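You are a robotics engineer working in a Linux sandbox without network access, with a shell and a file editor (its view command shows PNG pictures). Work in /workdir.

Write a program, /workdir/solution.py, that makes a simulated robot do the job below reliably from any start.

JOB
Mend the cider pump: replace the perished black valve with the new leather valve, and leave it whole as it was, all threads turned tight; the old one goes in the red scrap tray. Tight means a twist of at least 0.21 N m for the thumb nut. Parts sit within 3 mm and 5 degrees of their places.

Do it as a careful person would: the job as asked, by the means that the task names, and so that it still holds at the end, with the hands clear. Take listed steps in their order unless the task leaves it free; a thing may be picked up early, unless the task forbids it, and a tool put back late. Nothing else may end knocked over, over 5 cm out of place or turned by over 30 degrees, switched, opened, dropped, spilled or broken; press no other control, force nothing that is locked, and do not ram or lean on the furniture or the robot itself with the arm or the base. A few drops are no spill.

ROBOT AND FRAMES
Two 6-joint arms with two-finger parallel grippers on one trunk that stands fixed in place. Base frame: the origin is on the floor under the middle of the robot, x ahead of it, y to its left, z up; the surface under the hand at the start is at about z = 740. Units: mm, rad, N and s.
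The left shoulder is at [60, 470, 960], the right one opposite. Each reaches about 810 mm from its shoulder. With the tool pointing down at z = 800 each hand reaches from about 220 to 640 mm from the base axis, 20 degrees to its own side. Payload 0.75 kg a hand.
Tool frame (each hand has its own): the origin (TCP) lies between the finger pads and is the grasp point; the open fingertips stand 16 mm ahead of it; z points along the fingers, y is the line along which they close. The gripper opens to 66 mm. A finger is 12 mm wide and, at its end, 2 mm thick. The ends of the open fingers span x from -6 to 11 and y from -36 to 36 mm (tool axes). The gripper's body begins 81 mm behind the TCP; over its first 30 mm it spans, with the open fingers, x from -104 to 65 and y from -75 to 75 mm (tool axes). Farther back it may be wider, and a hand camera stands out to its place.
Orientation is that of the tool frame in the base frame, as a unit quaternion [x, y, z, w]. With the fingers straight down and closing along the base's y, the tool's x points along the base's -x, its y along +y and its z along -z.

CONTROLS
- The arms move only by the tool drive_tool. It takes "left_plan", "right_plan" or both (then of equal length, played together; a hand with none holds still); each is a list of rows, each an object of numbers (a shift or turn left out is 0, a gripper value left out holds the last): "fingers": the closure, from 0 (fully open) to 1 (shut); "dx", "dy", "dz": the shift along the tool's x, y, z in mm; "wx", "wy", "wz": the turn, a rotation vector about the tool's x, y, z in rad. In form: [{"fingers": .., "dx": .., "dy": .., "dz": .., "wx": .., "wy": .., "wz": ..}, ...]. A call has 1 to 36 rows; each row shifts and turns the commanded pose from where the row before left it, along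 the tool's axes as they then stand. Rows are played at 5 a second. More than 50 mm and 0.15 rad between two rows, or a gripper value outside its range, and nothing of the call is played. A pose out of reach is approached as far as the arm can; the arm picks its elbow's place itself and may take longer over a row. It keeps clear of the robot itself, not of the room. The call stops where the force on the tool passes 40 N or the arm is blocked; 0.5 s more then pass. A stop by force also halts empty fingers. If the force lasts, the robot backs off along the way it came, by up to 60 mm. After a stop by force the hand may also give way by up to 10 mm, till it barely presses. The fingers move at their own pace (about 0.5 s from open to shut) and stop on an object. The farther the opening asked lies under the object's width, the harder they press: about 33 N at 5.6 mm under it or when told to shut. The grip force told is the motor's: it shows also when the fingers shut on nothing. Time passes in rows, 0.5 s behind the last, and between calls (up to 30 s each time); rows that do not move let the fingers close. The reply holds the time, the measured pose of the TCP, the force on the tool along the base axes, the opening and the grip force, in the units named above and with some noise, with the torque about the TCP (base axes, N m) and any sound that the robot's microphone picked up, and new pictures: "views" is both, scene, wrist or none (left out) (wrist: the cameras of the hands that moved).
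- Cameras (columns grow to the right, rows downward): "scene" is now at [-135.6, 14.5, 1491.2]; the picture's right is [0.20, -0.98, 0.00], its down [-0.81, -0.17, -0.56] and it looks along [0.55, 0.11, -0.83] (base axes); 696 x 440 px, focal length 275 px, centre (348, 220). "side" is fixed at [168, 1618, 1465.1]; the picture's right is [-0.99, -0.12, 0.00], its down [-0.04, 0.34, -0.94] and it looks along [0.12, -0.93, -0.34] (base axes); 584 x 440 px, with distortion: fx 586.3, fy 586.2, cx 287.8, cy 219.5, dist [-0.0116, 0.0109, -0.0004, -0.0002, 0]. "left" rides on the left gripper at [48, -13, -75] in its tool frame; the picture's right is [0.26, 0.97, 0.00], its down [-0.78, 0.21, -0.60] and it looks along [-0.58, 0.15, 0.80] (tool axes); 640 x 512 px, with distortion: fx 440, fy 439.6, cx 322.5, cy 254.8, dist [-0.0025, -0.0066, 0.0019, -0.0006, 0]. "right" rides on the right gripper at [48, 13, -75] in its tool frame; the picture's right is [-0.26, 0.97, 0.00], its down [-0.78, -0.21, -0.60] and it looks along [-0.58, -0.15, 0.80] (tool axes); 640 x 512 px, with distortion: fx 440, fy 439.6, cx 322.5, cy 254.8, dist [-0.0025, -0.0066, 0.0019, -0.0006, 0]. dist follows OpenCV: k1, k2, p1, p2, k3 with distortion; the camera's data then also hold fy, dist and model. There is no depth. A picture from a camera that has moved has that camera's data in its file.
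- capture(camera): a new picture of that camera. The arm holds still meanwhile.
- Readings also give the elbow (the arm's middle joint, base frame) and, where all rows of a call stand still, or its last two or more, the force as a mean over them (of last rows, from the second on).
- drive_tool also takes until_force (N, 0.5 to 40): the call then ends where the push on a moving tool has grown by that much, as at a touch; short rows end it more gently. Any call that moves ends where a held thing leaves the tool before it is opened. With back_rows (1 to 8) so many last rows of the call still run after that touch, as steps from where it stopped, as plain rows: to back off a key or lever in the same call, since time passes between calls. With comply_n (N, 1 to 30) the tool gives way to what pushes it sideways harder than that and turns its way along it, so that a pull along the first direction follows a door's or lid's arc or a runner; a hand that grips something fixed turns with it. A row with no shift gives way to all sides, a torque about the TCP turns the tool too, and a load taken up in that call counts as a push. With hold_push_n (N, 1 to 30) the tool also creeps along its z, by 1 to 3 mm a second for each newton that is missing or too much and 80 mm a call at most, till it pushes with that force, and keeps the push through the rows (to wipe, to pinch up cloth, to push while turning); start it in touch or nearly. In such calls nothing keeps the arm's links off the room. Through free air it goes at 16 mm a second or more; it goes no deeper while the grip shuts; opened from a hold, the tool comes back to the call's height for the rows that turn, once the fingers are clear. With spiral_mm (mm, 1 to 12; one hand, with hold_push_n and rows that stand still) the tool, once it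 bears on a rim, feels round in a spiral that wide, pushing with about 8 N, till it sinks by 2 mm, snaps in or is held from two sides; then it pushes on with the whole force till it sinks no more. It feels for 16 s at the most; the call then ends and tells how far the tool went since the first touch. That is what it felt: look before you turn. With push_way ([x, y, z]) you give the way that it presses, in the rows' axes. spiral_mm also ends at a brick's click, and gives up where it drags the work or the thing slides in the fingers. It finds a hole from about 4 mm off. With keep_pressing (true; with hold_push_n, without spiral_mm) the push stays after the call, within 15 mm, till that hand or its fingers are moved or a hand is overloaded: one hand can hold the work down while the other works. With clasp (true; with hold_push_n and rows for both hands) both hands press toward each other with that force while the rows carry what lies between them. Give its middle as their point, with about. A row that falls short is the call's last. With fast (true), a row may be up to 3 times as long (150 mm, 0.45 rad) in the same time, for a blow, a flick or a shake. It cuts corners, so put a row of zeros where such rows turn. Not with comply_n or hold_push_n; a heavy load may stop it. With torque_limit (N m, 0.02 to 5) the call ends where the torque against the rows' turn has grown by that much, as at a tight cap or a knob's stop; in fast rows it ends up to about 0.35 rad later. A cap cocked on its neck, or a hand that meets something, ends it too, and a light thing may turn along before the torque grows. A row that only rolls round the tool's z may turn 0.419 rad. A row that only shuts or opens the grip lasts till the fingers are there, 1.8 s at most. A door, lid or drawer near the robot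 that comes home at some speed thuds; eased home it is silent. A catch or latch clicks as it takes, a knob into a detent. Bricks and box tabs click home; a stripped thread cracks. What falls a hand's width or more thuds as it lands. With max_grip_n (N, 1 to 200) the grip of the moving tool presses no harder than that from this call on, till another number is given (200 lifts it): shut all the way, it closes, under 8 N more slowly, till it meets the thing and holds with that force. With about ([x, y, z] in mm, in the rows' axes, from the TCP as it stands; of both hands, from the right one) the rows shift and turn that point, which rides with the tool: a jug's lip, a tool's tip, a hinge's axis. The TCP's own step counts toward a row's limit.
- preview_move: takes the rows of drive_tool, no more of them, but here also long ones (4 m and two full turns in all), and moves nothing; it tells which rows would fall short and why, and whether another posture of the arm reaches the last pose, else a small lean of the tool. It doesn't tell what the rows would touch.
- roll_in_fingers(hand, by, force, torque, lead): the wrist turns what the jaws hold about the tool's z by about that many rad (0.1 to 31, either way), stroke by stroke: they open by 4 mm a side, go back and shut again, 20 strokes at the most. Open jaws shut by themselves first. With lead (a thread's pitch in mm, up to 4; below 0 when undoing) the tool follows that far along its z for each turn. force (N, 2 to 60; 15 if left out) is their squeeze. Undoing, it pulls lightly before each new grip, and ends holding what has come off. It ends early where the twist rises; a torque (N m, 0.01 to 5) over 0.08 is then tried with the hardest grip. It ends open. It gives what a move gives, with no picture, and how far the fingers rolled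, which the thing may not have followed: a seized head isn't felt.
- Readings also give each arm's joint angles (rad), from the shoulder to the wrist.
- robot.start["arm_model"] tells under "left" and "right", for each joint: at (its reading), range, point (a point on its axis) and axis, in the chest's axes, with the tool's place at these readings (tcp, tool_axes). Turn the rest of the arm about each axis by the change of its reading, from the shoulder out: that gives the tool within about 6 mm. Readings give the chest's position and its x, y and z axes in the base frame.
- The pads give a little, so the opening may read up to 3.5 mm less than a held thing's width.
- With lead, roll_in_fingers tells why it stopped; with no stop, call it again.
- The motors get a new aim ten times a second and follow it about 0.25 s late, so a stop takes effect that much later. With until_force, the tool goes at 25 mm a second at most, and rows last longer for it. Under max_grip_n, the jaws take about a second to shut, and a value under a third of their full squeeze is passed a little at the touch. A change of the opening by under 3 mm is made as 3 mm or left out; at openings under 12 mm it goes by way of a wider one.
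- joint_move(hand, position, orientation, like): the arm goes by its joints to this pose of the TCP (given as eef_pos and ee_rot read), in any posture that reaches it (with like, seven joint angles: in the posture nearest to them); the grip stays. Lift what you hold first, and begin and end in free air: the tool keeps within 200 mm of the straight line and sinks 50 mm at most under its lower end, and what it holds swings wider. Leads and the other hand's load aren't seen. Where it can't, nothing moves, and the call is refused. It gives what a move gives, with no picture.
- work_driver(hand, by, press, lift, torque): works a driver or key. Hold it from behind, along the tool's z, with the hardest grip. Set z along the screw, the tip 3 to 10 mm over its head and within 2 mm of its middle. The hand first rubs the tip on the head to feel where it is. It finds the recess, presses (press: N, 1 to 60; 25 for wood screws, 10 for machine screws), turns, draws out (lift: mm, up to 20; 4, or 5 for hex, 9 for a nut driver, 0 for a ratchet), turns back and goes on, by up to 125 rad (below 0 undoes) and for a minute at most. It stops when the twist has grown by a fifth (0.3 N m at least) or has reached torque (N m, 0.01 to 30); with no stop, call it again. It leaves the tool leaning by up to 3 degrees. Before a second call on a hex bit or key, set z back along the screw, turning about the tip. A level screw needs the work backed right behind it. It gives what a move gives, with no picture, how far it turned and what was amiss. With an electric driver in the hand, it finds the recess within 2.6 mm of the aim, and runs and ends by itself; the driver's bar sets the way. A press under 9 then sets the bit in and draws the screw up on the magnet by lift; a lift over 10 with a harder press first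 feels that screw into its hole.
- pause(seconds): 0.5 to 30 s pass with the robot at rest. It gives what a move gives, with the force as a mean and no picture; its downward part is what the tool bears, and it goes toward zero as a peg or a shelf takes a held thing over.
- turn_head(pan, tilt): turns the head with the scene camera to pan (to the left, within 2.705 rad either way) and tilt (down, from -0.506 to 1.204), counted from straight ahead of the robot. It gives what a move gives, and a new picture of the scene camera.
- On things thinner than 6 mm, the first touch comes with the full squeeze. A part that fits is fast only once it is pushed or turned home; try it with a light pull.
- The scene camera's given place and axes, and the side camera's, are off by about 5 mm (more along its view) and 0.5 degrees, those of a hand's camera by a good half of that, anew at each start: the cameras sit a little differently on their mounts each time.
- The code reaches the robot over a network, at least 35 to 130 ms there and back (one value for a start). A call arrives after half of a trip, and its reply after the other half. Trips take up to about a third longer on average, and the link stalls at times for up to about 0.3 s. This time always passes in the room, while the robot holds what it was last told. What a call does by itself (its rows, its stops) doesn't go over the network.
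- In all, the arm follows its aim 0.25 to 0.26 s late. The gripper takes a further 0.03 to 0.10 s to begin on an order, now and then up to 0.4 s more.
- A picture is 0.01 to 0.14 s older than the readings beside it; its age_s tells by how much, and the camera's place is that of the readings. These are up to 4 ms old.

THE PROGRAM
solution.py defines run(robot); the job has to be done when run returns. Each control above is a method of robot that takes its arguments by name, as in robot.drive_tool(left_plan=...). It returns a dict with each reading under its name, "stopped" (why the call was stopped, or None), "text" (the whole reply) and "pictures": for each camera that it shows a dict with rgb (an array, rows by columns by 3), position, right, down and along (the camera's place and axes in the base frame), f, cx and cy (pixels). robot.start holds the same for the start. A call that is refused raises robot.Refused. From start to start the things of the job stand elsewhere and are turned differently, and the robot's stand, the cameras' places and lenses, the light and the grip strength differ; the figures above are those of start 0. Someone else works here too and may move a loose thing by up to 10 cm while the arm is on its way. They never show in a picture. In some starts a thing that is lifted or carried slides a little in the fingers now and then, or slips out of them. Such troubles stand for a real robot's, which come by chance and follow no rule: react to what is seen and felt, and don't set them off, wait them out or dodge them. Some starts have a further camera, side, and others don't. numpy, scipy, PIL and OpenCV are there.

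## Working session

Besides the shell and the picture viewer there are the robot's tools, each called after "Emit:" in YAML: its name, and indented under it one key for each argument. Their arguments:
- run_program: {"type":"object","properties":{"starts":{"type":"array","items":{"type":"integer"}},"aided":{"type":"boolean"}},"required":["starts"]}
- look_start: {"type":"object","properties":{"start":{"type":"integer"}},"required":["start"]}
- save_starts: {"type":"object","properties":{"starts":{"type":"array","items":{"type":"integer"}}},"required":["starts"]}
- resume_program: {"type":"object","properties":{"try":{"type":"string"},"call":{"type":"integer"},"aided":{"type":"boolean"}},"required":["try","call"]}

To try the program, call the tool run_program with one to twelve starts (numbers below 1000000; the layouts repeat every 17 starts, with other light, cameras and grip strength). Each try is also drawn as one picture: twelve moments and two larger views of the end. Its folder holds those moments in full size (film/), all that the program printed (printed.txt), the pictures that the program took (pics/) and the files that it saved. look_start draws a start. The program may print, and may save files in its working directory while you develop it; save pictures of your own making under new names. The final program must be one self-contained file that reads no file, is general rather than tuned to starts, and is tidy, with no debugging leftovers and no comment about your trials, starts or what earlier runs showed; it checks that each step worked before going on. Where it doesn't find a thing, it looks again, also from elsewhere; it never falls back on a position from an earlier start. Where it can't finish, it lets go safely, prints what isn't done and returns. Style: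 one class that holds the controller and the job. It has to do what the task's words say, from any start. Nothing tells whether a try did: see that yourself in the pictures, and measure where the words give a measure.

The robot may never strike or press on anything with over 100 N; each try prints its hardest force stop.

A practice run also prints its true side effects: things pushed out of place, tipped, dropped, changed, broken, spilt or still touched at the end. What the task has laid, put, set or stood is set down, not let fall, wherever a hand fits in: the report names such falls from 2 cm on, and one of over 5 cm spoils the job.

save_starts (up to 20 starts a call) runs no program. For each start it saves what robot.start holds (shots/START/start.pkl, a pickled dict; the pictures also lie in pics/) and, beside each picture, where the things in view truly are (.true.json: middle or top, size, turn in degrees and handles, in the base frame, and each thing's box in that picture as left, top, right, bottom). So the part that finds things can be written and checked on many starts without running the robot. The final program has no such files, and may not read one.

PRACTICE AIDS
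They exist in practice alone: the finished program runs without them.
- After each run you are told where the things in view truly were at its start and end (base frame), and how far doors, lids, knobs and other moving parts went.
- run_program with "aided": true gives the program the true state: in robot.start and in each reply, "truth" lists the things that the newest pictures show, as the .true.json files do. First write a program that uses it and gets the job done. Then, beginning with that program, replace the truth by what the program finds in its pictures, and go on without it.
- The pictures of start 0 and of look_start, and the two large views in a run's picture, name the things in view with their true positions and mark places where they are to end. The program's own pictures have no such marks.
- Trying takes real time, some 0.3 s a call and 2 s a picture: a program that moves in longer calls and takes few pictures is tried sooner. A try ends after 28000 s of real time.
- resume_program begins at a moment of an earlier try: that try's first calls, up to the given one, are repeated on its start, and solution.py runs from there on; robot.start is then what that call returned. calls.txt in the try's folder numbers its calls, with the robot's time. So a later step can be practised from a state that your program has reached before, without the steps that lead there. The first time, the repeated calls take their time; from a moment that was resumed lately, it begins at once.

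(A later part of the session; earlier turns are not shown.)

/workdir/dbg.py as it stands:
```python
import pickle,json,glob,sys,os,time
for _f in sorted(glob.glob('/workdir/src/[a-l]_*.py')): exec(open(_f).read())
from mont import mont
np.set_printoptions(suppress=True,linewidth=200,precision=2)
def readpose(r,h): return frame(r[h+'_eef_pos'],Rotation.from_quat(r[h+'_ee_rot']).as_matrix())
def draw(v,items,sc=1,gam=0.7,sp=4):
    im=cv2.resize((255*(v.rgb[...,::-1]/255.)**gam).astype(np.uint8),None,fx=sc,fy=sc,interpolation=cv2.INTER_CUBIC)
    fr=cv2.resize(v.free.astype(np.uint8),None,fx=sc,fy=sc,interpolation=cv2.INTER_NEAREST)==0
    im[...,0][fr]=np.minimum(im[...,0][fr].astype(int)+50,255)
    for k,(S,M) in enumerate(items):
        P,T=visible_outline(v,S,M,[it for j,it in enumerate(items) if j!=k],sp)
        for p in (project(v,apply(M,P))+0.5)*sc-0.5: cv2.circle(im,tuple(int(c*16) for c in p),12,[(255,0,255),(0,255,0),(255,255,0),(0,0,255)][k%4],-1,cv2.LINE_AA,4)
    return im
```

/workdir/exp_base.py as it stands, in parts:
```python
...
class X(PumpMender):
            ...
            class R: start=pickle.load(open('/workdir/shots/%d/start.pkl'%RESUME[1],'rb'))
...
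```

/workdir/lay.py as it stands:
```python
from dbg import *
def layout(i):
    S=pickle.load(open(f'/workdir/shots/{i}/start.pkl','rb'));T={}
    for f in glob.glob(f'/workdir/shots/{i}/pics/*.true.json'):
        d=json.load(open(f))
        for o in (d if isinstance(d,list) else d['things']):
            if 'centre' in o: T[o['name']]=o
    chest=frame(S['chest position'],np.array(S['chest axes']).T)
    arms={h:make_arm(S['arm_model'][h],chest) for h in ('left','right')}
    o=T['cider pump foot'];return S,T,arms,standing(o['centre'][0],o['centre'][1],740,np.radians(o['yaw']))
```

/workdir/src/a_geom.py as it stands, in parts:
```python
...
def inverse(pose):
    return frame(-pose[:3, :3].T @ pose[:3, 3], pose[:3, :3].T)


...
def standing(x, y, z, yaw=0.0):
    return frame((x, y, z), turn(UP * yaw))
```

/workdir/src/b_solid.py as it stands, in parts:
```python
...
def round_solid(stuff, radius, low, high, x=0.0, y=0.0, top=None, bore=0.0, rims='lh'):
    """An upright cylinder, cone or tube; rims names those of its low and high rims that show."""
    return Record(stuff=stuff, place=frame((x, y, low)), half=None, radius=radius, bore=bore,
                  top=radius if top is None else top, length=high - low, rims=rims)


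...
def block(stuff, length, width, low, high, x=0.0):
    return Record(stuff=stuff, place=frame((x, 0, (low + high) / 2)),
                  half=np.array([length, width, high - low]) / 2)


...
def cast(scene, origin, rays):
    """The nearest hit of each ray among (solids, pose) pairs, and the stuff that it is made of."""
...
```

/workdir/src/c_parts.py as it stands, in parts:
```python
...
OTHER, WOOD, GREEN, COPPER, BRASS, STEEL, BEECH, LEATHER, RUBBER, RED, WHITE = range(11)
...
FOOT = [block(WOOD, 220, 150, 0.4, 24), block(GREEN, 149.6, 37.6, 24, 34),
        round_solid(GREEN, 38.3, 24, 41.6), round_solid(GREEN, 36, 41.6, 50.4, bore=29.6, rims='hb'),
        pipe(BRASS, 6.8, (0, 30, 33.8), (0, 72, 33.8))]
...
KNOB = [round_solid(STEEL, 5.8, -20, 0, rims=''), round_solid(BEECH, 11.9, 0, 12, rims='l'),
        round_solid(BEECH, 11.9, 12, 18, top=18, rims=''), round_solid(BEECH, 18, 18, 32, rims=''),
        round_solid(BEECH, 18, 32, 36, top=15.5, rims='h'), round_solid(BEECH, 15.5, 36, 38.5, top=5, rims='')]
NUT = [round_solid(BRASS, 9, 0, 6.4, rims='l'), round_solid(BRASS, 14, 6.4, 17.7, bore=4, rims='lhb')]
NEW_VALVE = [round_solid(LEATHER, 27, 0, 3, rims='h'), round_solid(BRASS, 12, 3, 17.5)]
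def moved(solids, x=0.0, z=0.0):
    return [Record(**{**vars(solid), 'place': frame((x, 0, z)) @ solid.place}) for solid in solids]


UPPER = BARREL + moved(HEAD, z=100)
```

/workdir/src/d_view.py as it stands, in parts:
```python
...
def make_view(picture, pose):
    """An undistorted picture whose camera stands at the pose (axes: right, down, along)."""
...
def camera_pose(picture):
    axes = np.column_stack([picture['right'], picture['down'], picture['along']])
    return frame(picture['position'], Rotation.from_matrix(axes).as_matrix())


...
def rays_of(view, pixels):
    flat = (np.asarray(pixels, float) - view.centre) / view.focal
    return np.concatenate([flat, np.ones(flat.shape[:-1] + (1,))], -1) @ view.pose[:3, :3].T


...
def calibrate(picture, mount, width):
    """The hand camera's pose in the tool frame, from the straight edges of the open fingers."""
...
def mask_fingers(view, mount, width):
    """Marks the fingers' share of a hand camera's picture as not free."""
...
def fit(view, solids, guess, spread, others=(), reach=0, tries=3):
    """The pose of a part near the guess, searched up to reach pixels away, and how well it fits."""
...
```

View /workdir/v/m1.png

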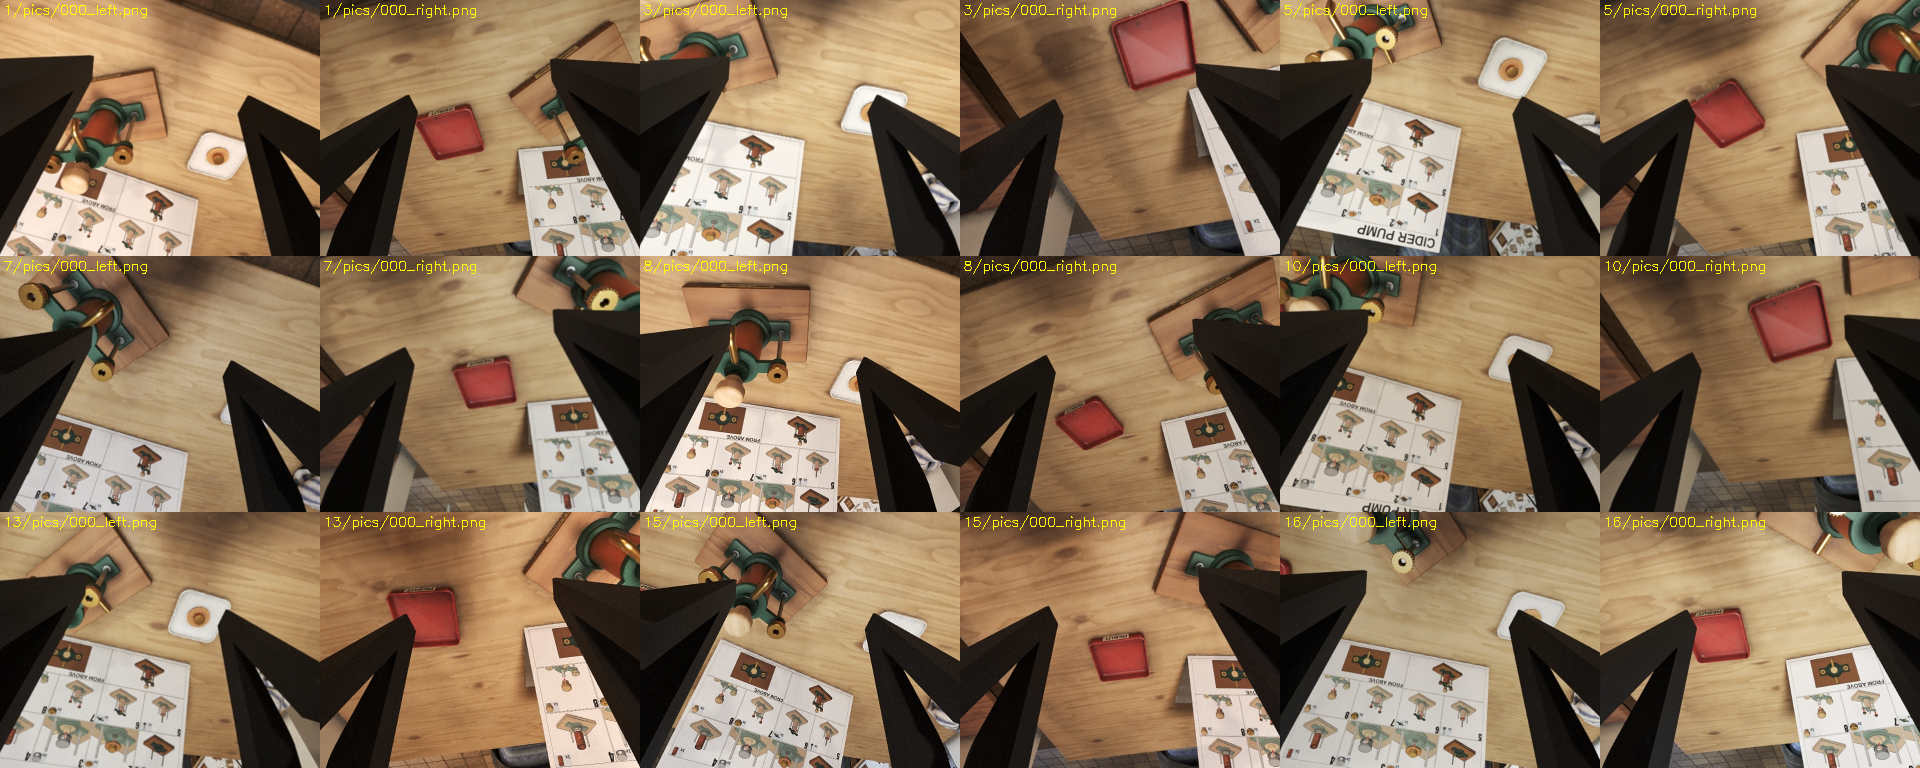

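```bash
cd /workdir; cat > t14.py <<'EOF'
from lay import *
PUMP=FOOT+moved(UPPER,z=46)+moved(KNOB,z=186)+moved(NUT,58,156)+moved(NUT,-58,156)
TRAY=[block(RED,100,100,0,20)];DISH=[round_solid(WHITE,52,0,3.9)]
VV=[];ST={}
for i in range(17):
    S,T,arms,F=layout(i)
    for h in ('left','right'):
        p=S['pictures'][h];R=readpose(S,h);m,_=calibrate(p,inverse(R)@camera_pose(p),65.9);v=make_view(p,R@m);mask_fingers(v,m,65.9)
        f=fit(v,PUMP,F,[30,30,30,.1,.1,.1],reach=60,tries=4)
        if f.quality<.55 or f.count<150: continue
        v0=v.pose;v.pose=F@inverse(f.pose)@v.pose;VV.append((i,h,v,v0))
        sc=[(PUMP,F),([block(OTHER,120,300,-5,0)],standing(330,330 if h=='left' else -330,740))]
        for n,so in (('red scrap tray',TRAY),('new leather valve',moved(NEW_VALVE,z=4)+DISH)):
            if n in T: sc.append((so,standing(*T[n]['centre'][:2],740,np.radians(T[n]['yaw']))))
        px=np.stack(np.meshgrid(np.arange(0,640,2),np.arange(0,512,2)),-1)
        d,st=cast(sc,v.pose[:3,3],rays_of(v,px.reshape(-1,2)));st=np.where(np.isfinite(d),st,-1).reshape(px.shape[:2])
        rgb=cv2.GaussianBlur(v.rgb.astype(np.float32),(0,0),1)[::2,::2]+6
        for k in range(11):
            mk=(cv2.erode(((st==k)&v.free[::2,::2]).astype(np.uint8),np.ones((3,3)))>0)
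            if mk.sum()>15: c=rgb[mk];ST.setdefault(k,[]).append(np.c_[np.log(c[:,1]/c[:,0]),np.log(c[:,2]/c[:,1]),c.max(1)])
pickle.dump(VV,open('V.pkl','wb'));print(len(VV))
for k,L in sorted(ST.items()):
    A=np.vstack([l[np.random.randint(len(l),size=300)] for l in L]);M=np.array([np.median(l,0) for l in L])
    print('OTHER WOOD GREEN COPPER BRASS STEEL BEECH LEATHER RUBBER RED WHITE'.split()[k],len(L),*[np.percentile(A[:,j],[5,25,75,95]) for j in range(3)],'| med',M.min(0),M.max(0))
EOF
python3 t14.py
```

```text
30
OTHER 30 [-0.32 -0.25 -0.17 -0.14] [-0.4  -0.36 -0.3  -0.25] [116.74 156.53 206.05 232.35] | med [ -0.37  -0.41 136.69] [ -0.14  -0.25 234.14]
WOOD 30 [-0.39 -0.33 -0.25 -0.2 ] [-0.4  -0.35 -0.29 -0.25] [116.01 160.68 197.18 220.24] | med [ -0.35  -0.38 138.71] [ -0.21  -0.27 228.38]
GREEN 30 [0.11 0.19 0.28 0.35] [-0.3  -0.23 -0.16 -0.12] [ 38.88  53.9   98.47 133.64] | med [ 0.16 -0.25 57.08] [ 0.28 -0.12 99.65]
COPPER 28 [-0.84 -0.75 -0.51 -0.26] [-0.49 -0.45 -0.39 -0.35] [ 45.18  75.71 127.18 156.9 ] | med [-0.81 -0.47 36.34] [ -0.09  -0.35 157.12]
BRASS 30 [-0.55 -0.43 -0.24 -0.09] [-0.69 -0.64 -0.53 -0.3 ] [ 67.59 111.67 182.86 236.76] | med [-0.52 -0.67 83.95] [ -0.07  -0.27 226.71]
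STEEL 27 [-0.39 -0.32 -0.01  0.07] [-0.41 -0.35 -0.1  -0.01] [ 47.09  72.66 113.79 151.16] | med [-0.38 -0.4  50.62] [ -0.    -0.09 119.  ]
BEECH 13 [-0.42 -0.35 -0.12 -0.08] [-0.45 -0.4  -0.18 -0.14] [108.97 149.97 245.67 259.41] | med [ -0.41  -0.41 155.18] [ -0.1   -0.17 249.13]
LEATHER 10 [-0.33 -0.3  -0.25 -0.23] [-0.47 -0.45 -0.41 -0.35] [182.45 198.67 224.26 231.02] | med [ -0.31  -0.46 191.37] [ -0.25  -0.41 228.99]
RED 11 [-0.96 -0.91 -0.8  -0.72] [-0.16 -0.13 -0.09 -0.07] [134.06 153.71 184.38 204.57] | med [ -0.93  -0.15 142.43] [ -0.75  -0.07 198.64]
WHITE 13 [-0.07 -0.05 -0.02 -0.01] [-0.08 -0.05 -0.03 -0.02] [210.23 222.2  249.69 260.53] | med [ -0.07  -0.08 211.54] [ -0.01  -0.02 260.68]
```

```bash
cd /workdir && ls && wc -l src/* && cat mk.sh && cat src/a_geom.py src/b_solid.py
```

```text
V.pkl
dbg.py
errs.pkl
errs2.pkl
exp.py
exp_base.py
fing.pkl
lay.py
mk.sh
mont.py
pics
runs
shots
show.py
solution.py
src
start0
t1.py
t10.py
t11.py
t12.py
t13.py
t14.py
t2.py
t3.py
t4.py
t5.py
t6.py
t7.py
t8.py
t9.py
v
   69 src/a_geom.py
  135 src/b_solid.py
   32 src/c_parts.py
  209 src/d_view.py
  135 src/e_arm.py
   26 src/f_body.py
  166 src/m_core.py
  772 total
cat src/[a-l]_*.py src/m_core.py exp_base.py exp.py > solution.py
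from types import SimpleNamespace as Record

import cv2
import numpy as np
from scipy.optimize import least_squares
from scipy.spatial.transform import Rotation

# ---------------------------------------------------------------- geometry

TABLE = 740.0
UP = np.array([0.0, 0.0, 1.0])


def turn(vector):
    return Rotation.from_rotvec(np.array(vector, float)).as_matrix()


def turn_of(matrix):
    return Rotation.from_matrix(matrix[:3, :3]).as_rotvec()


def frame(position=(0, 0, 0), rotation=None):
    pose = np.eye(4)
    pose[:3, 3] = position
    if rotation is not None:
        pose[:3, :3] = rotation
    return pose


def inverse(pose):
    return frame(-pose[:3, :3].T @ pose[:3, 3], pose[:3, :3].T)


def apply(pose, points):
    return np.asarray(points, float) @ pose[:3, :3].T + pose[:3, 3]


def unit(vector):
    vector = np.asarray(vector, float)
    return vector / (np.linalg.norm(vector, axis=-1, keepdims=True) + 1e-12)


def wrap(angle):
    return (angle + np.pi) % (2 * np.pi) - np.pi


def heading(vector):
    return float(np.arctan2(vector[1], vector[0]))


def level(angle):
    return np.array([np.cos(angle), np.sin(angle), 0.0])


def aligning(a, b):
    """The least rotation that takes direction a to direction b."""
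    axis = np.cross(unit(a), unit(b))
    return turn(unit(axis) * np.arctan2(np.linalg.norm(axis), unit(a) @ unit(b)))


def nudged(pose, step, pivot):
    """The pose shifted by step[:3] and turned by step[3:] about the pivot, in the outer axes."""
    rotation = turn(step[3:])
    return frame(pivot + step[:3] + rotation @ (pose[:3, 3] - pivot), rotation @ pose[:3, :3])


def standing(x, y, z, yaw=0.0):
    return frame((x, y, z), turn(UP * yaw))


# ---------------------------------------------------------------- solids and their outlines

def round_solid(stuff, radius, low, high, x=0.0, y=0.0, top=None, bore=0.0, rims='lh'):
    """An upright cylinder, cone or tube; rims names those of its low and high rims that show."""
    return Record(stuff=stuff, place=frame((x, y, low)), half=None, radius=radius, bore=bore,
                  top=radius if top is None else top, length=high - low, rims=rims)


def pipe(stuff, radius, start, end):
    way = np.subtract(end, start)
    return Record(stuff=stuff, place=frame(start, aligning(UP, way)), half=None, radius=radius,
                  bore=0.0, top=radius, length=np.linalg.norm(way), rims='')


def block(stuff, length, width, low, high, x=0.0):
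    return Record(stuff=stuff, place=frame((x, 0, (low + high) / 2)),
                  half=np.array([length, width, high - low]) / 2)


def entry(solid, origin, rays):
    """Where each ray origin + t * ray enters the solid (t; inf where it misses)."""
    back = inverse(solid.place)
    o, d = apply(back, origin), rays @ back[:3, :3].T + 1e-9
    if solid.half is not None:
        a, b = (-solid.half - o) / d, (solid.half - o) / d
        near, far = np.minimum(a, b).max(1), np.maximum(a, b).min(1)
        return np.where((near < far) & (near > 0), near, np.inf)

    def crossing(radius, slope):
        r = radius + slope * o[2]
        qa = d[:, 0] ** 2 + d[:, 1] ** 2 - (slope * d[:, 2]) ** 2
        qb = o[0] * d[:, 0] + o[1] * d[:, 1] - slope * r * d[:, 2]
        square = qb ** 2 - qa * (o[0] ** 2 + o[1] ** 2 - r ** 2)
        root = np.sqrt(np.where(square > 0, square, np.nan))
        return (-qb - root) / qa, (-qb + root) / qa

    slope = (solid.top - solid.radius) / solid.length
    a, b = -o[2] / d[:, 2], (solid.length - o[2]) / d[:, 2]
    near, far = np.minimum(a, b), np.maximum(a, b)
    at = o + near[:, None] * d
    across = np.hypot(at[:, 0], at[:, 1])
    first = np.where((across <= solid.radius + slope * at[:, 2]) & (across >= solid.bore), near, np.inf)
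    walls = [crossing(solid.radius, slope)[0]] + ([crossing(solid.bore, 0.0)[1]] if solid.bore else [])
    for wall in walls:
        first = np.where((wall > near) & (wall < far) & (wall < first), wall, first)
    return np.where(first > 0, first, np.inf)


def cast(scene, origin, rays):
    """The nearest hit of each ray among (solids, pose) pairs, and the stuff that it is made of."""
    depth, stuff = np.full(len(rays), np.inf), np.zeros(len(rays), int)
    for solids, pose in scene:
        back = inverse(pose)
        o, d = apply(back, origin), rays @ back[:3, :3].T
        for solid in solids:
            t = entry(solid, o, d)
            stuff = np.where(t < depth, solid.stuff, stuff)
            depth = np.minimum(t, depth)
    return depth, stuff


def outline(solids, eye, spacing):
    """Points and tangents along the rims, edges and silhouettes of solids as seen from the eye."""
    points, tangents = [], []
    for solid in solids:
        lines, rings = [], []
        if solid.half is not None:
            for axis in range(3):
                for signs in ((1, 1), (1, -1), (-1, 1), (-1, -1)):
                    corner = np.roll((1,) + signs, axis) * solid.half
                    lines.append((corner, corner * np.roll((-1, 1, 1), axis)))
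        else:
            o = apply(inverse(solid.place), eye)
            slope = (solid.top - solid.radius) / solid.length
            cosine = (solid.radius + slope * o[2]) / (np.hypot(o[0], o[1]) + 1e-9)
            if abs(cosine) < 1:
                for side in (-1, 1):
                    out = level(heading(o) + side * np.arccos(cosine))
                    lines.append((out * solid.radius, out * solid.top + UP * solid.length))
            if 'l' in solid.rims:
                rings.append((solid.radius, 0.0))
            if 'h' in solid.rims:
                rings.append((solid.top, solid.length))
            if solid.bore and 'b' in solid.rims:
                rings.append((solid.bore, solid.length))
        local = [np.zeros((0, 6))]
        for a, b in lines:
            count = int(round(np.linalg.norm(b - a) / spacing))
            along = (np.arange(count)[:, None] + 0.5) / max(count, 1)
            local.append(np.hstack([a + along * (b - a), np.tile(unit(b - a), (count, 1))]))
        for radius, z in rings:
            angle = np.linspace(0, 2 * np.pi, max(10, int(2 * np.pi * radius / spacing)), endpoint=False)
            c, s = np.cos(angle), np.sin(angle)
            local.append(np.column_stack([radius * c, radius * s, z + 0 * c, -s, c, 0 * c]))
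        local = np.vstack(local)
        points.append(apply(solid.place, local[:, :3]))
        tangents.append(local[:, 3:] @ solid.place[:3, :3].T)
    return np.vstack(points), np.vstack(tangents)



def distance(solids, pose, points):
    """How far each point lies outside the solids."""
    local, least = apply(inverse(pose), points), np.full(len(points), np.inf)
    for solid in solids:
        at = (local - solid.place[:3, 3]) @ solid.place[:3, :3]
        if solid.half is not None:
            beyond = np.abs(at) - solid.half
        else:
            across = np.hypot(at[:, 0], at[:, 1])
            radius = solid.radius + (solid.top - solid.radius) * np.clip(at[:, 2] / solid.length, 0, 1)
            beyond = np.column_stack([np.maximum(across - radius, (solid.bore or -np.inf) - across),
                                      np.abs(at[:, 2] - solid.length / 2) - solid.length / 2])
        least = np.minimum(least, np.linalg.norm(np.maximum(beyond, 0), axis=1) + np.minimum(beyond.max(1), 0))
    return least


def skin(solids, spacing):
    """Points all over the faces of the solids."""
    found = []
    for solid in solids:
        if solid.half is not None:
            grid = np.stack(np.meshgrid(*[np.linspace(-half, half, int(2 * half / spacing) + 2)
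                                          for half in solid.half]), -1).reshape(-1, 3)
            local = grid[(np.abs(grid) >= solid.half).any(1)]
        else:
            rings = [(solid.radius + (solid.top - solid.radius) * share, solid.length * share)
                     for share in np.linspace(0, 1, int(solid.length / spacing) + 2)]
            rings += [(radius, z) for outer, z in ((solid.radius, 0), (solid.top, solid.length))
                      for radius in np.arange(outer - spacing, solid.bore, -spacing)]
            local = np.array([level(angle) * radius + UP * z for radius, z in rings
                              for angle in np.linspace(0, 2 * np.pi, int(6.3 * radius / spacing) + 3)[1:]])
        found.append(apply(solid.place, local))
    return np.vstack(found)
```

```bash
cd /workdir && cat src/c_parts.py src/d_view.py
```

```text
# ---------------------------------------------------------------- the parts, each about its own bottom middle
# In the foot's axes x runs along the line of the two tie rods and the spout points along -y.

OTHER, WOOD, GREEN, COPPER, BRASS, STEEL, BEECH, LEATHER, RUBBER, RED, WHITE = range(11)
ROD_X, ROD_TOP = 58.0, 163.0
VALVE_SEAT, CAGE_SEAT, BARREL_SEAT, NUT_SEAT = 43.0, 46.0, 46.0, 156.0

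FOOT = [block(WOOD, 220, 150, 0.4, 24), block(GREEN, 149.6, 37.6, 24, 34),
        round_solid(GREEN, 38.3, 24, 41.6), round_solid(GREEN, 36, 41.6, 50.4, bore=29.6, rims='hb'),
        pipe(BRASS, 6.8, (0, 30, 33.8), (0, 72, 33.8))]
for rod_x in (-ROD_X, ROD_X):
    FOOT += [round_solid(STEEL, 6.5, 34, 38, rod_x), round_solid(STEEL, 3.9, 38, ROD_TOP, rod_x, rims='')]

BARREL = [round_solid(COPPER, 28, 0, 100, rims='l')]
HEAD = [round_solid(GREEN, 28.9, 0, 9.8), round_solid(GREEN, 16.9, 9.8, 23, rims='h'),
        pipe(BRASS, 5.5, (0, -15, 16.6), (0, -45.5, 18.2)), pipe(BRASS, 5.5, (0, -45.5, 18.2), (0, -57.2, 9.6)),
        pipe(BRASS, 5.5, (0, -57.2, 9.6), (0, -60.4, -1.5))]
for rod_x in (-ROD_X, ROD_X):
    HEAD += [round_solid(GREEN, 11.8, 0, 9.8, rod_x), block(GREEN, 24, 17.7, 0, 9.6, rod_x * 0.66)]
KNOB = [round_solid(STEEL, 5.8, -20, 0, rims=''), round_solid(BEECH, 11.9, 0, 12, rims='l'),
        round_solid(BEECH, 11.9, 12, 18, top=18, rims=''), round_solid(BEECH, 18, 18, 32, rims=''),
        round_solid(BEECH, 18, 32, 36, top=15.5, rims='h'), round_solid(BEECH, 15.5, 36, 38.5, top=5, rims='')]
NUT = [round_solid(BRASS, 9, 0, 6.4, rims='l'), round_solid(BRASS, 14, 6.4, 17.7, bore=4, rims='lhb')]
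NEW_VALVE = [round_solid(LEATHER, 27, 0, 3, rims='h'), round_solid(BRASS, 12, 3, 17.5)]


def moved(solids, x=0.0, z=0.0):
    return [Record(**{**vars(solid), 'place': frame((x, 0, z)) @ solid.place}) for solid in solids]


UPPER = BARREL + moved(HEAD, z=100)

# ---------------------------------------------------------------- pictures

def make_view(picture, pose):
    """An undistorted picture whose camera stands at the pose (axes: right, down, along)."""
    focal = np.array([picture['f'], picture.get('fy', picture['f'])], float)
    centre = np.array([picture['cx'], picture['cy']], float)
    rgb = np.ascontiguousarray(picture['rgb'][..., :3])
    if picture.get('dist') is not None:
        lens = np.array([[focal[0], 0, centre[0]], [0, focal[1], centre[1]], [0, 0, 1]])
        rgb = cv2.undistort(rgb, lens, np.array(picture['dist'], float))
    tone = cv2.GaussianBlur(16 * np.sqrt(rgb.astype(np.float32)), (0, 0), 0.7)
    free = np.zeros(rgb.shape[:2], bool)
    free[5:-5, 5:-5] = True
    return Record(rgb=rgb, tone=tone, focal=focal, centre=centre, pose=pose, free=free)


def camera_pose(picture):
    axes = np.column_stack([picture['right'], picture['down'], picture['along']])
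    return frame(picture['position'], Rotation.from_matrix(axes).as_matrix())


def project(view, points):
    seen = apply(inverse(view.pose), points)
    return seen[..., :2] / np.maximum(seen[..., 2:], 1.0) * view.focal + view.centre


def rays_of(view, pixels):
    flat = (np.asarray(pixels, float) - view.centre) / view.focal
    return np.concatenate([flat, np.ones(flat.shape[:-1] + (1,))], -1) @ view.pose[:3, :3].T


def on_level(view, pixels, z):
    rays, eye = rays_of(view, pixels), view.pose[:3, 3]
    return eye + rays * (z - eye[2]) / np.minimum(rays[..., 2:], -1e-3)


def pick(image, pixels):
    column = np.clip(np.rint(pixels[..., 0]).astype(int), 0, image.shape[1] - 1)
    row = np.clip(np.rint(pixels[..., 1]).astype(int), 0, image.shape[0] - 1)
    return image[row, column]


def image_normals(view, points, tangents):
    pixels = project(view, points)
    along = unit(project(view, points + 0.1 * tangents) - pixels)
    return pixels, np.column_stack([along[:, 1], -along[:, 0]])


def profiles(image, pixels, normals, offsets):
    """The picture's values along each normal, averaged a little across it."""
    total = 0
    for side in (-1.5, 0.0, 1.5):
        at = (pixels + side * normals[:, ::-1] * (1, -1))[:, None] + offsets[None, :, None] * normals[:, None]
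        at = at.astype(np.float32)
        total = total + cv2.remap(image, at[..., 0], at[..., 1], cv2.INTER_LINEAR,
                                  borderMode=cv2.BORDER_REPLICATE)
    return total / 3


def best_peak(strength, score, offsets):
    """For each row the offset, between samples, of the peak of strength with the best score."""
    peak = (strength[:, 1:-1] >= strength[:, 2:]) & (strength[:, 1:-1] > strength[:, :-2])
    score = score[:, 1:-1] * peak
    rows, at = np.arange(len(score)), score.argmax(1) + 1
    a, b, c = strength[rows, at - 1], strength[rows, at], strength[rows, at + 1]
    shift = np.clip(0.5 * (a - c) / (a - 2 * b + c - 1e-6), -1, 1) * (offsets[1] - offsets[0])
    return offsets[at] + shift, b * (score.max(1) > 0)


# ---------------------------------------------------------------- the fingers, as the hand camera sees them

FINGER_BACK, FINGER_TIP_BACK = (-26.15, 6.65, -50.0), (-2.07, -0.07, 16.34)
FINGER_TIP_FRONT, FINGER_FRONT = (8.14, 0.02, 16.52), (17.05, 22.3, -30.0)
FINGER_TIP_OUTER = (8.14, 1.38, 16.06)
FINGER_ROOT = [(22, 7, -42), (22, 60, -42), (-26, 7, -50), (-26, 60, -50), (20, 7, -64), (20, 60, -64)]


def finger_points(points, width, side):
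    return (np.array(points, float) + (0, width / 2, 0)) * (1, side, 1)


def calibrate(picture, mount, width):
    """The hand camera's pose in the tool frame, from the straight edges of the open fingers."""
    points, tangents = [], []
    for side in (-1, 1):
        corner = FINGER_TIP_OUTER if side * mount[1, 3] > 0 else FINGER_TIP_FRONT
        for ends, span in (((FINGER_BACK, FINGER_TIP_BACK), (0.1, 0.95, 30)),
                           ((FINGER_TIP_BACK, FINGER_TIP_FRONT), (0.2, 0.8, 12)),
                           ((corner, FINGER_FRONT), (0.06, 0.7, 25))):
            a, b = finger_points(ends, width, side)
            points.append(a + np.linspace(*span)[:, None] * (b - a))
            tangents.append(np.tile(unit(b - a) * side, (span[2], 1)))
    points, tangents = np.vstack(points), np.vstack(tangents)
    view = make_view(picture, mount)
    bright = cv2.GaussianBlur(view.rgb.astype(np.float32), (0, 0), 0.8).max(2)
    spread = np.array([3, 3, 3, 0.004, 0.004, 0.004])
    step = np.zeros(6)
    for reach in (45, 30, 20, 12, 6, 3):
        view.pose = nudged(mount, step, mount[:3, 3])
        pixels, normals = image_normals(view, points, tangents)
        offsets = np.arange(-reach - 4, reach + 4.1, 0.5)
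        values = profiles(bright, pixels, normals, offsets)
        rise = values[:, 8:-4] - values[:, 4:-8]
        shift, strength = best_peak(rise, rise * (values[:, :-12] < 70), offsets[6:-6])
        good = (strength > 15) & pick(view.free, pixels)
        found = pixels + shift[:, None] * normals

        def misfit(trial):
            view.pose = nudged(mount, trial, mount[:3, 3])
            return np.r_[((project(view, points) - found) * normals).sum(1)[good], trial / spread]

        step = least_squares(misfit, step, loss='cauchy', f_scale=max(1, reach / 5), x_scale=spread).x
    return nudged(mount, step, mount[:3, 3]), np.sum(np.abs(misfit(step)[:-6]) < 1.2) / len(points)


def mask_fingers(view, mount, width):
    """Marks the fingers' share of a hand camera's picture as not free."""
    tool_view = Record(pose=mount, focal=view.focal, centre=view.centre)
    mask = np.zeros(view.free.shape, np.uint8)
    blade = [FINGER_BACK, FINGER_TIP_BACK, FINGER_TIP_FRONT, FINGER_TIP_OUTER, FINGER_FRONT, (-29, 7.4, -58),
             (20, 29, -45), (18, 7, -58)]
    for side in (-1, 1):
        for piece in (blade, FINGER_ROOT):
            corners = project(tool_view, finger_points(piece, width, side))
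            cv2.fillConvexPoly(mask, cv2.convexHull(np.rint(corners).astype(np.int32)), 1)
    view.free &= cv2.dilate(mask, np.ones((9, 9), np.uint8)) == 0


# ---------------------------------------------------------------- fitting a part's outline to a picture

def visible_outline(view, solids, pose, others, pixel_spacing):
    eye = view.pose[:3, 3]
    middle = apply(pose, np.mean([solid.place[:3, 3] for solid in solids], 0))
    spacing = pixel_spacing * np.linalg.norm(middle - eye) / view.focal[0]
    points, tangents = outline(solids, apply(inverse(pose), eye), spacing)
    keep = pick(view.free, project(view, apply(pose, points)))
    points, tangents = points[keep], tangents[keep]
    rays = apply(pose, points) - eye
    depth, _ = cast([(solids, pose)] + list(others), eye, rays)
    keep = (1 - depth) * np.linalg.norm(rays, axis=1) < 0.8
    return points[keep], tangents[keep]


def refine(view, solids, pose, guess, spread, others, reaches):
    """Draws the outline onto the picture's edges; spread is how far the pose may stray from the guess."""
    middle = np.mean([solid.place[:3, 3] for solid in solids], 0)
    result = Record(pose=pose, quality=0.0, count=0, weight=np.diag(spread ** -2.0))
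    for reach in reaches:
        points, tangents = visible_outline(view, solids, pose, others, 5.0)
        if len(points) < 15:
            return Record(pose=pose, quality=0.0, count=0, weight=result.weight)
        pixels, normals = image_normals(view, apply(pose, points), tangents @ pose[:3, :3].T)
        offsets = np.arange(-reach - 1.5, reach + 1.6, 0.5)
        values = profiles(view.tone, pixels, normals, offsets)
        rise = np.linalg.norm(values[:, 2:] - values[:, :-2], axis=2)
        offsets = offsets[1:-1]
        shift, strength = best_peak(rise, np.minimum(rise, 25) * np.exp(-(offsets / reach) ** 2), offsets)
        found, trust = pixels + shift[:, None] * normals, np.clip((strength - 3) / 9, 0, 1)
        for _ in range(3):
            placed, pivot = apply(pose, points), apply(pose, middle)
            here = project(view, placed)
            error = ((found - here) * normals).sum(1)
            slope = np.column_stack([((project(view, placed + 0.01 * axis) - here) * normals).sum(1) / 0.01
                                     for axis in np.eye(3)])
            slope = np.hstack([slope, np.cross(placed - pivot, slope)])
            share = 0.25 * trust / (1 + (error / max(0.8, reach / 3)) ** 2)
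            weight = slope.T @ (slope * share[:, None]) + np.diag(spread ** -2.0)
            stray = np.r_[pivot - apply(guess, middle), turn_of(pose @ inverse(guess))]
            pose = nudged(pose, np.linalg.solve(weight, slope.T @ (share * error) - stray / spread ** 2), pivot)
        result = Record(pose=pose, quality=float(np.mean(trust * (np.abs(error) < 1.5))), count=len(points),
                        weight=weight)
    return result


def likely_shifts(view, solids, pose, others, reach, count):
    """The shifts in the picture, up to reach pixels, at which the outline meets most edges."""
    points, tangents = visible_outline(view, solids, pose, others, 7.0)
    if len(points) < 10:
        return []
    pixels, normals = image_normals(view, apply(pose, points), tangents @ pose[:3, :3].T)
    soft = cv2.GaussianBlur(view.tone, (0, 0), 1.8)
    across, down = cv2.Sobel(soft, -1, 1, 0) / 8, cv2.Sobel(soft, -1, 0, 1) / 8
    maps = np.stack([np.minimum(np.linalg.norm(across * np.cos(a) + down * np.sin(a), axis=2), 5) * view.free
                     for a in np.arange(8) * np.pi / 8], -1)
    maps = np.maximum(maps - 0.6 * np.roll(maps, 4, -1), 0)
    bins = np.rint(np.arctan2(normals[:, 1], normals[:, 0]) * 8 / np.pi).astype(int) % 8
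    steps = np.arange(-(reach // 3), reach // 3 + 1) * 3
    columns = np.clip(np.rint(pixels[:, :1]).astype(int) + steps, 0, maps.shape[1] - 1)
    rows = np.clip(np.rint(pixels[:, 1:]).astype(int) + steps, 0, maps.shape[0] - 1)
    score = maps[rows[:, :, None], columns[:, None, :], bins[:, None, None]].mean(0)
    peaks = np.argwhere(score >= cv2.dilate(score, np.ones((5, 5), np.uint8)))
    peaks = peaks[np.argsort(-score[tuple(peaks.T)])[:count]]
    return [np.array([steps[column], steps[row]], float) for row, column in peaks]


def fit(view, solids, guess, spread, others=(), reach=0, tries=3):
    """The pose of a part near the guess, searched up to reach pixels away, and how well it fits."""
    spread = np.array(spread, float)
    starts = [guess]
    middle = apply(guess, np.mean([solid.place[:3, 3] for solid in solids], 0))
    depth = apply(inverse(view.pose), middle)[2]
    for shift in likely_shifts(view, solids, guess, others, reach, tries) if reach else []:
        starts.append(frame(view.pose[:3, :2] @ (shift * depth / view.focal)) @ guess)
    rough = [refine(view, solids, start, guess, spread, others, (10, 8, 6, 4)) for start in starts]
    most = max(1, max(result.count for result in rough))
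    best = max(rough, key=lambda result: result.quality * np.sqrt(result.count / most))
    return refine(view, solids, best.pose, guess, spread, others, (5, 4, 3, 2.5))
```

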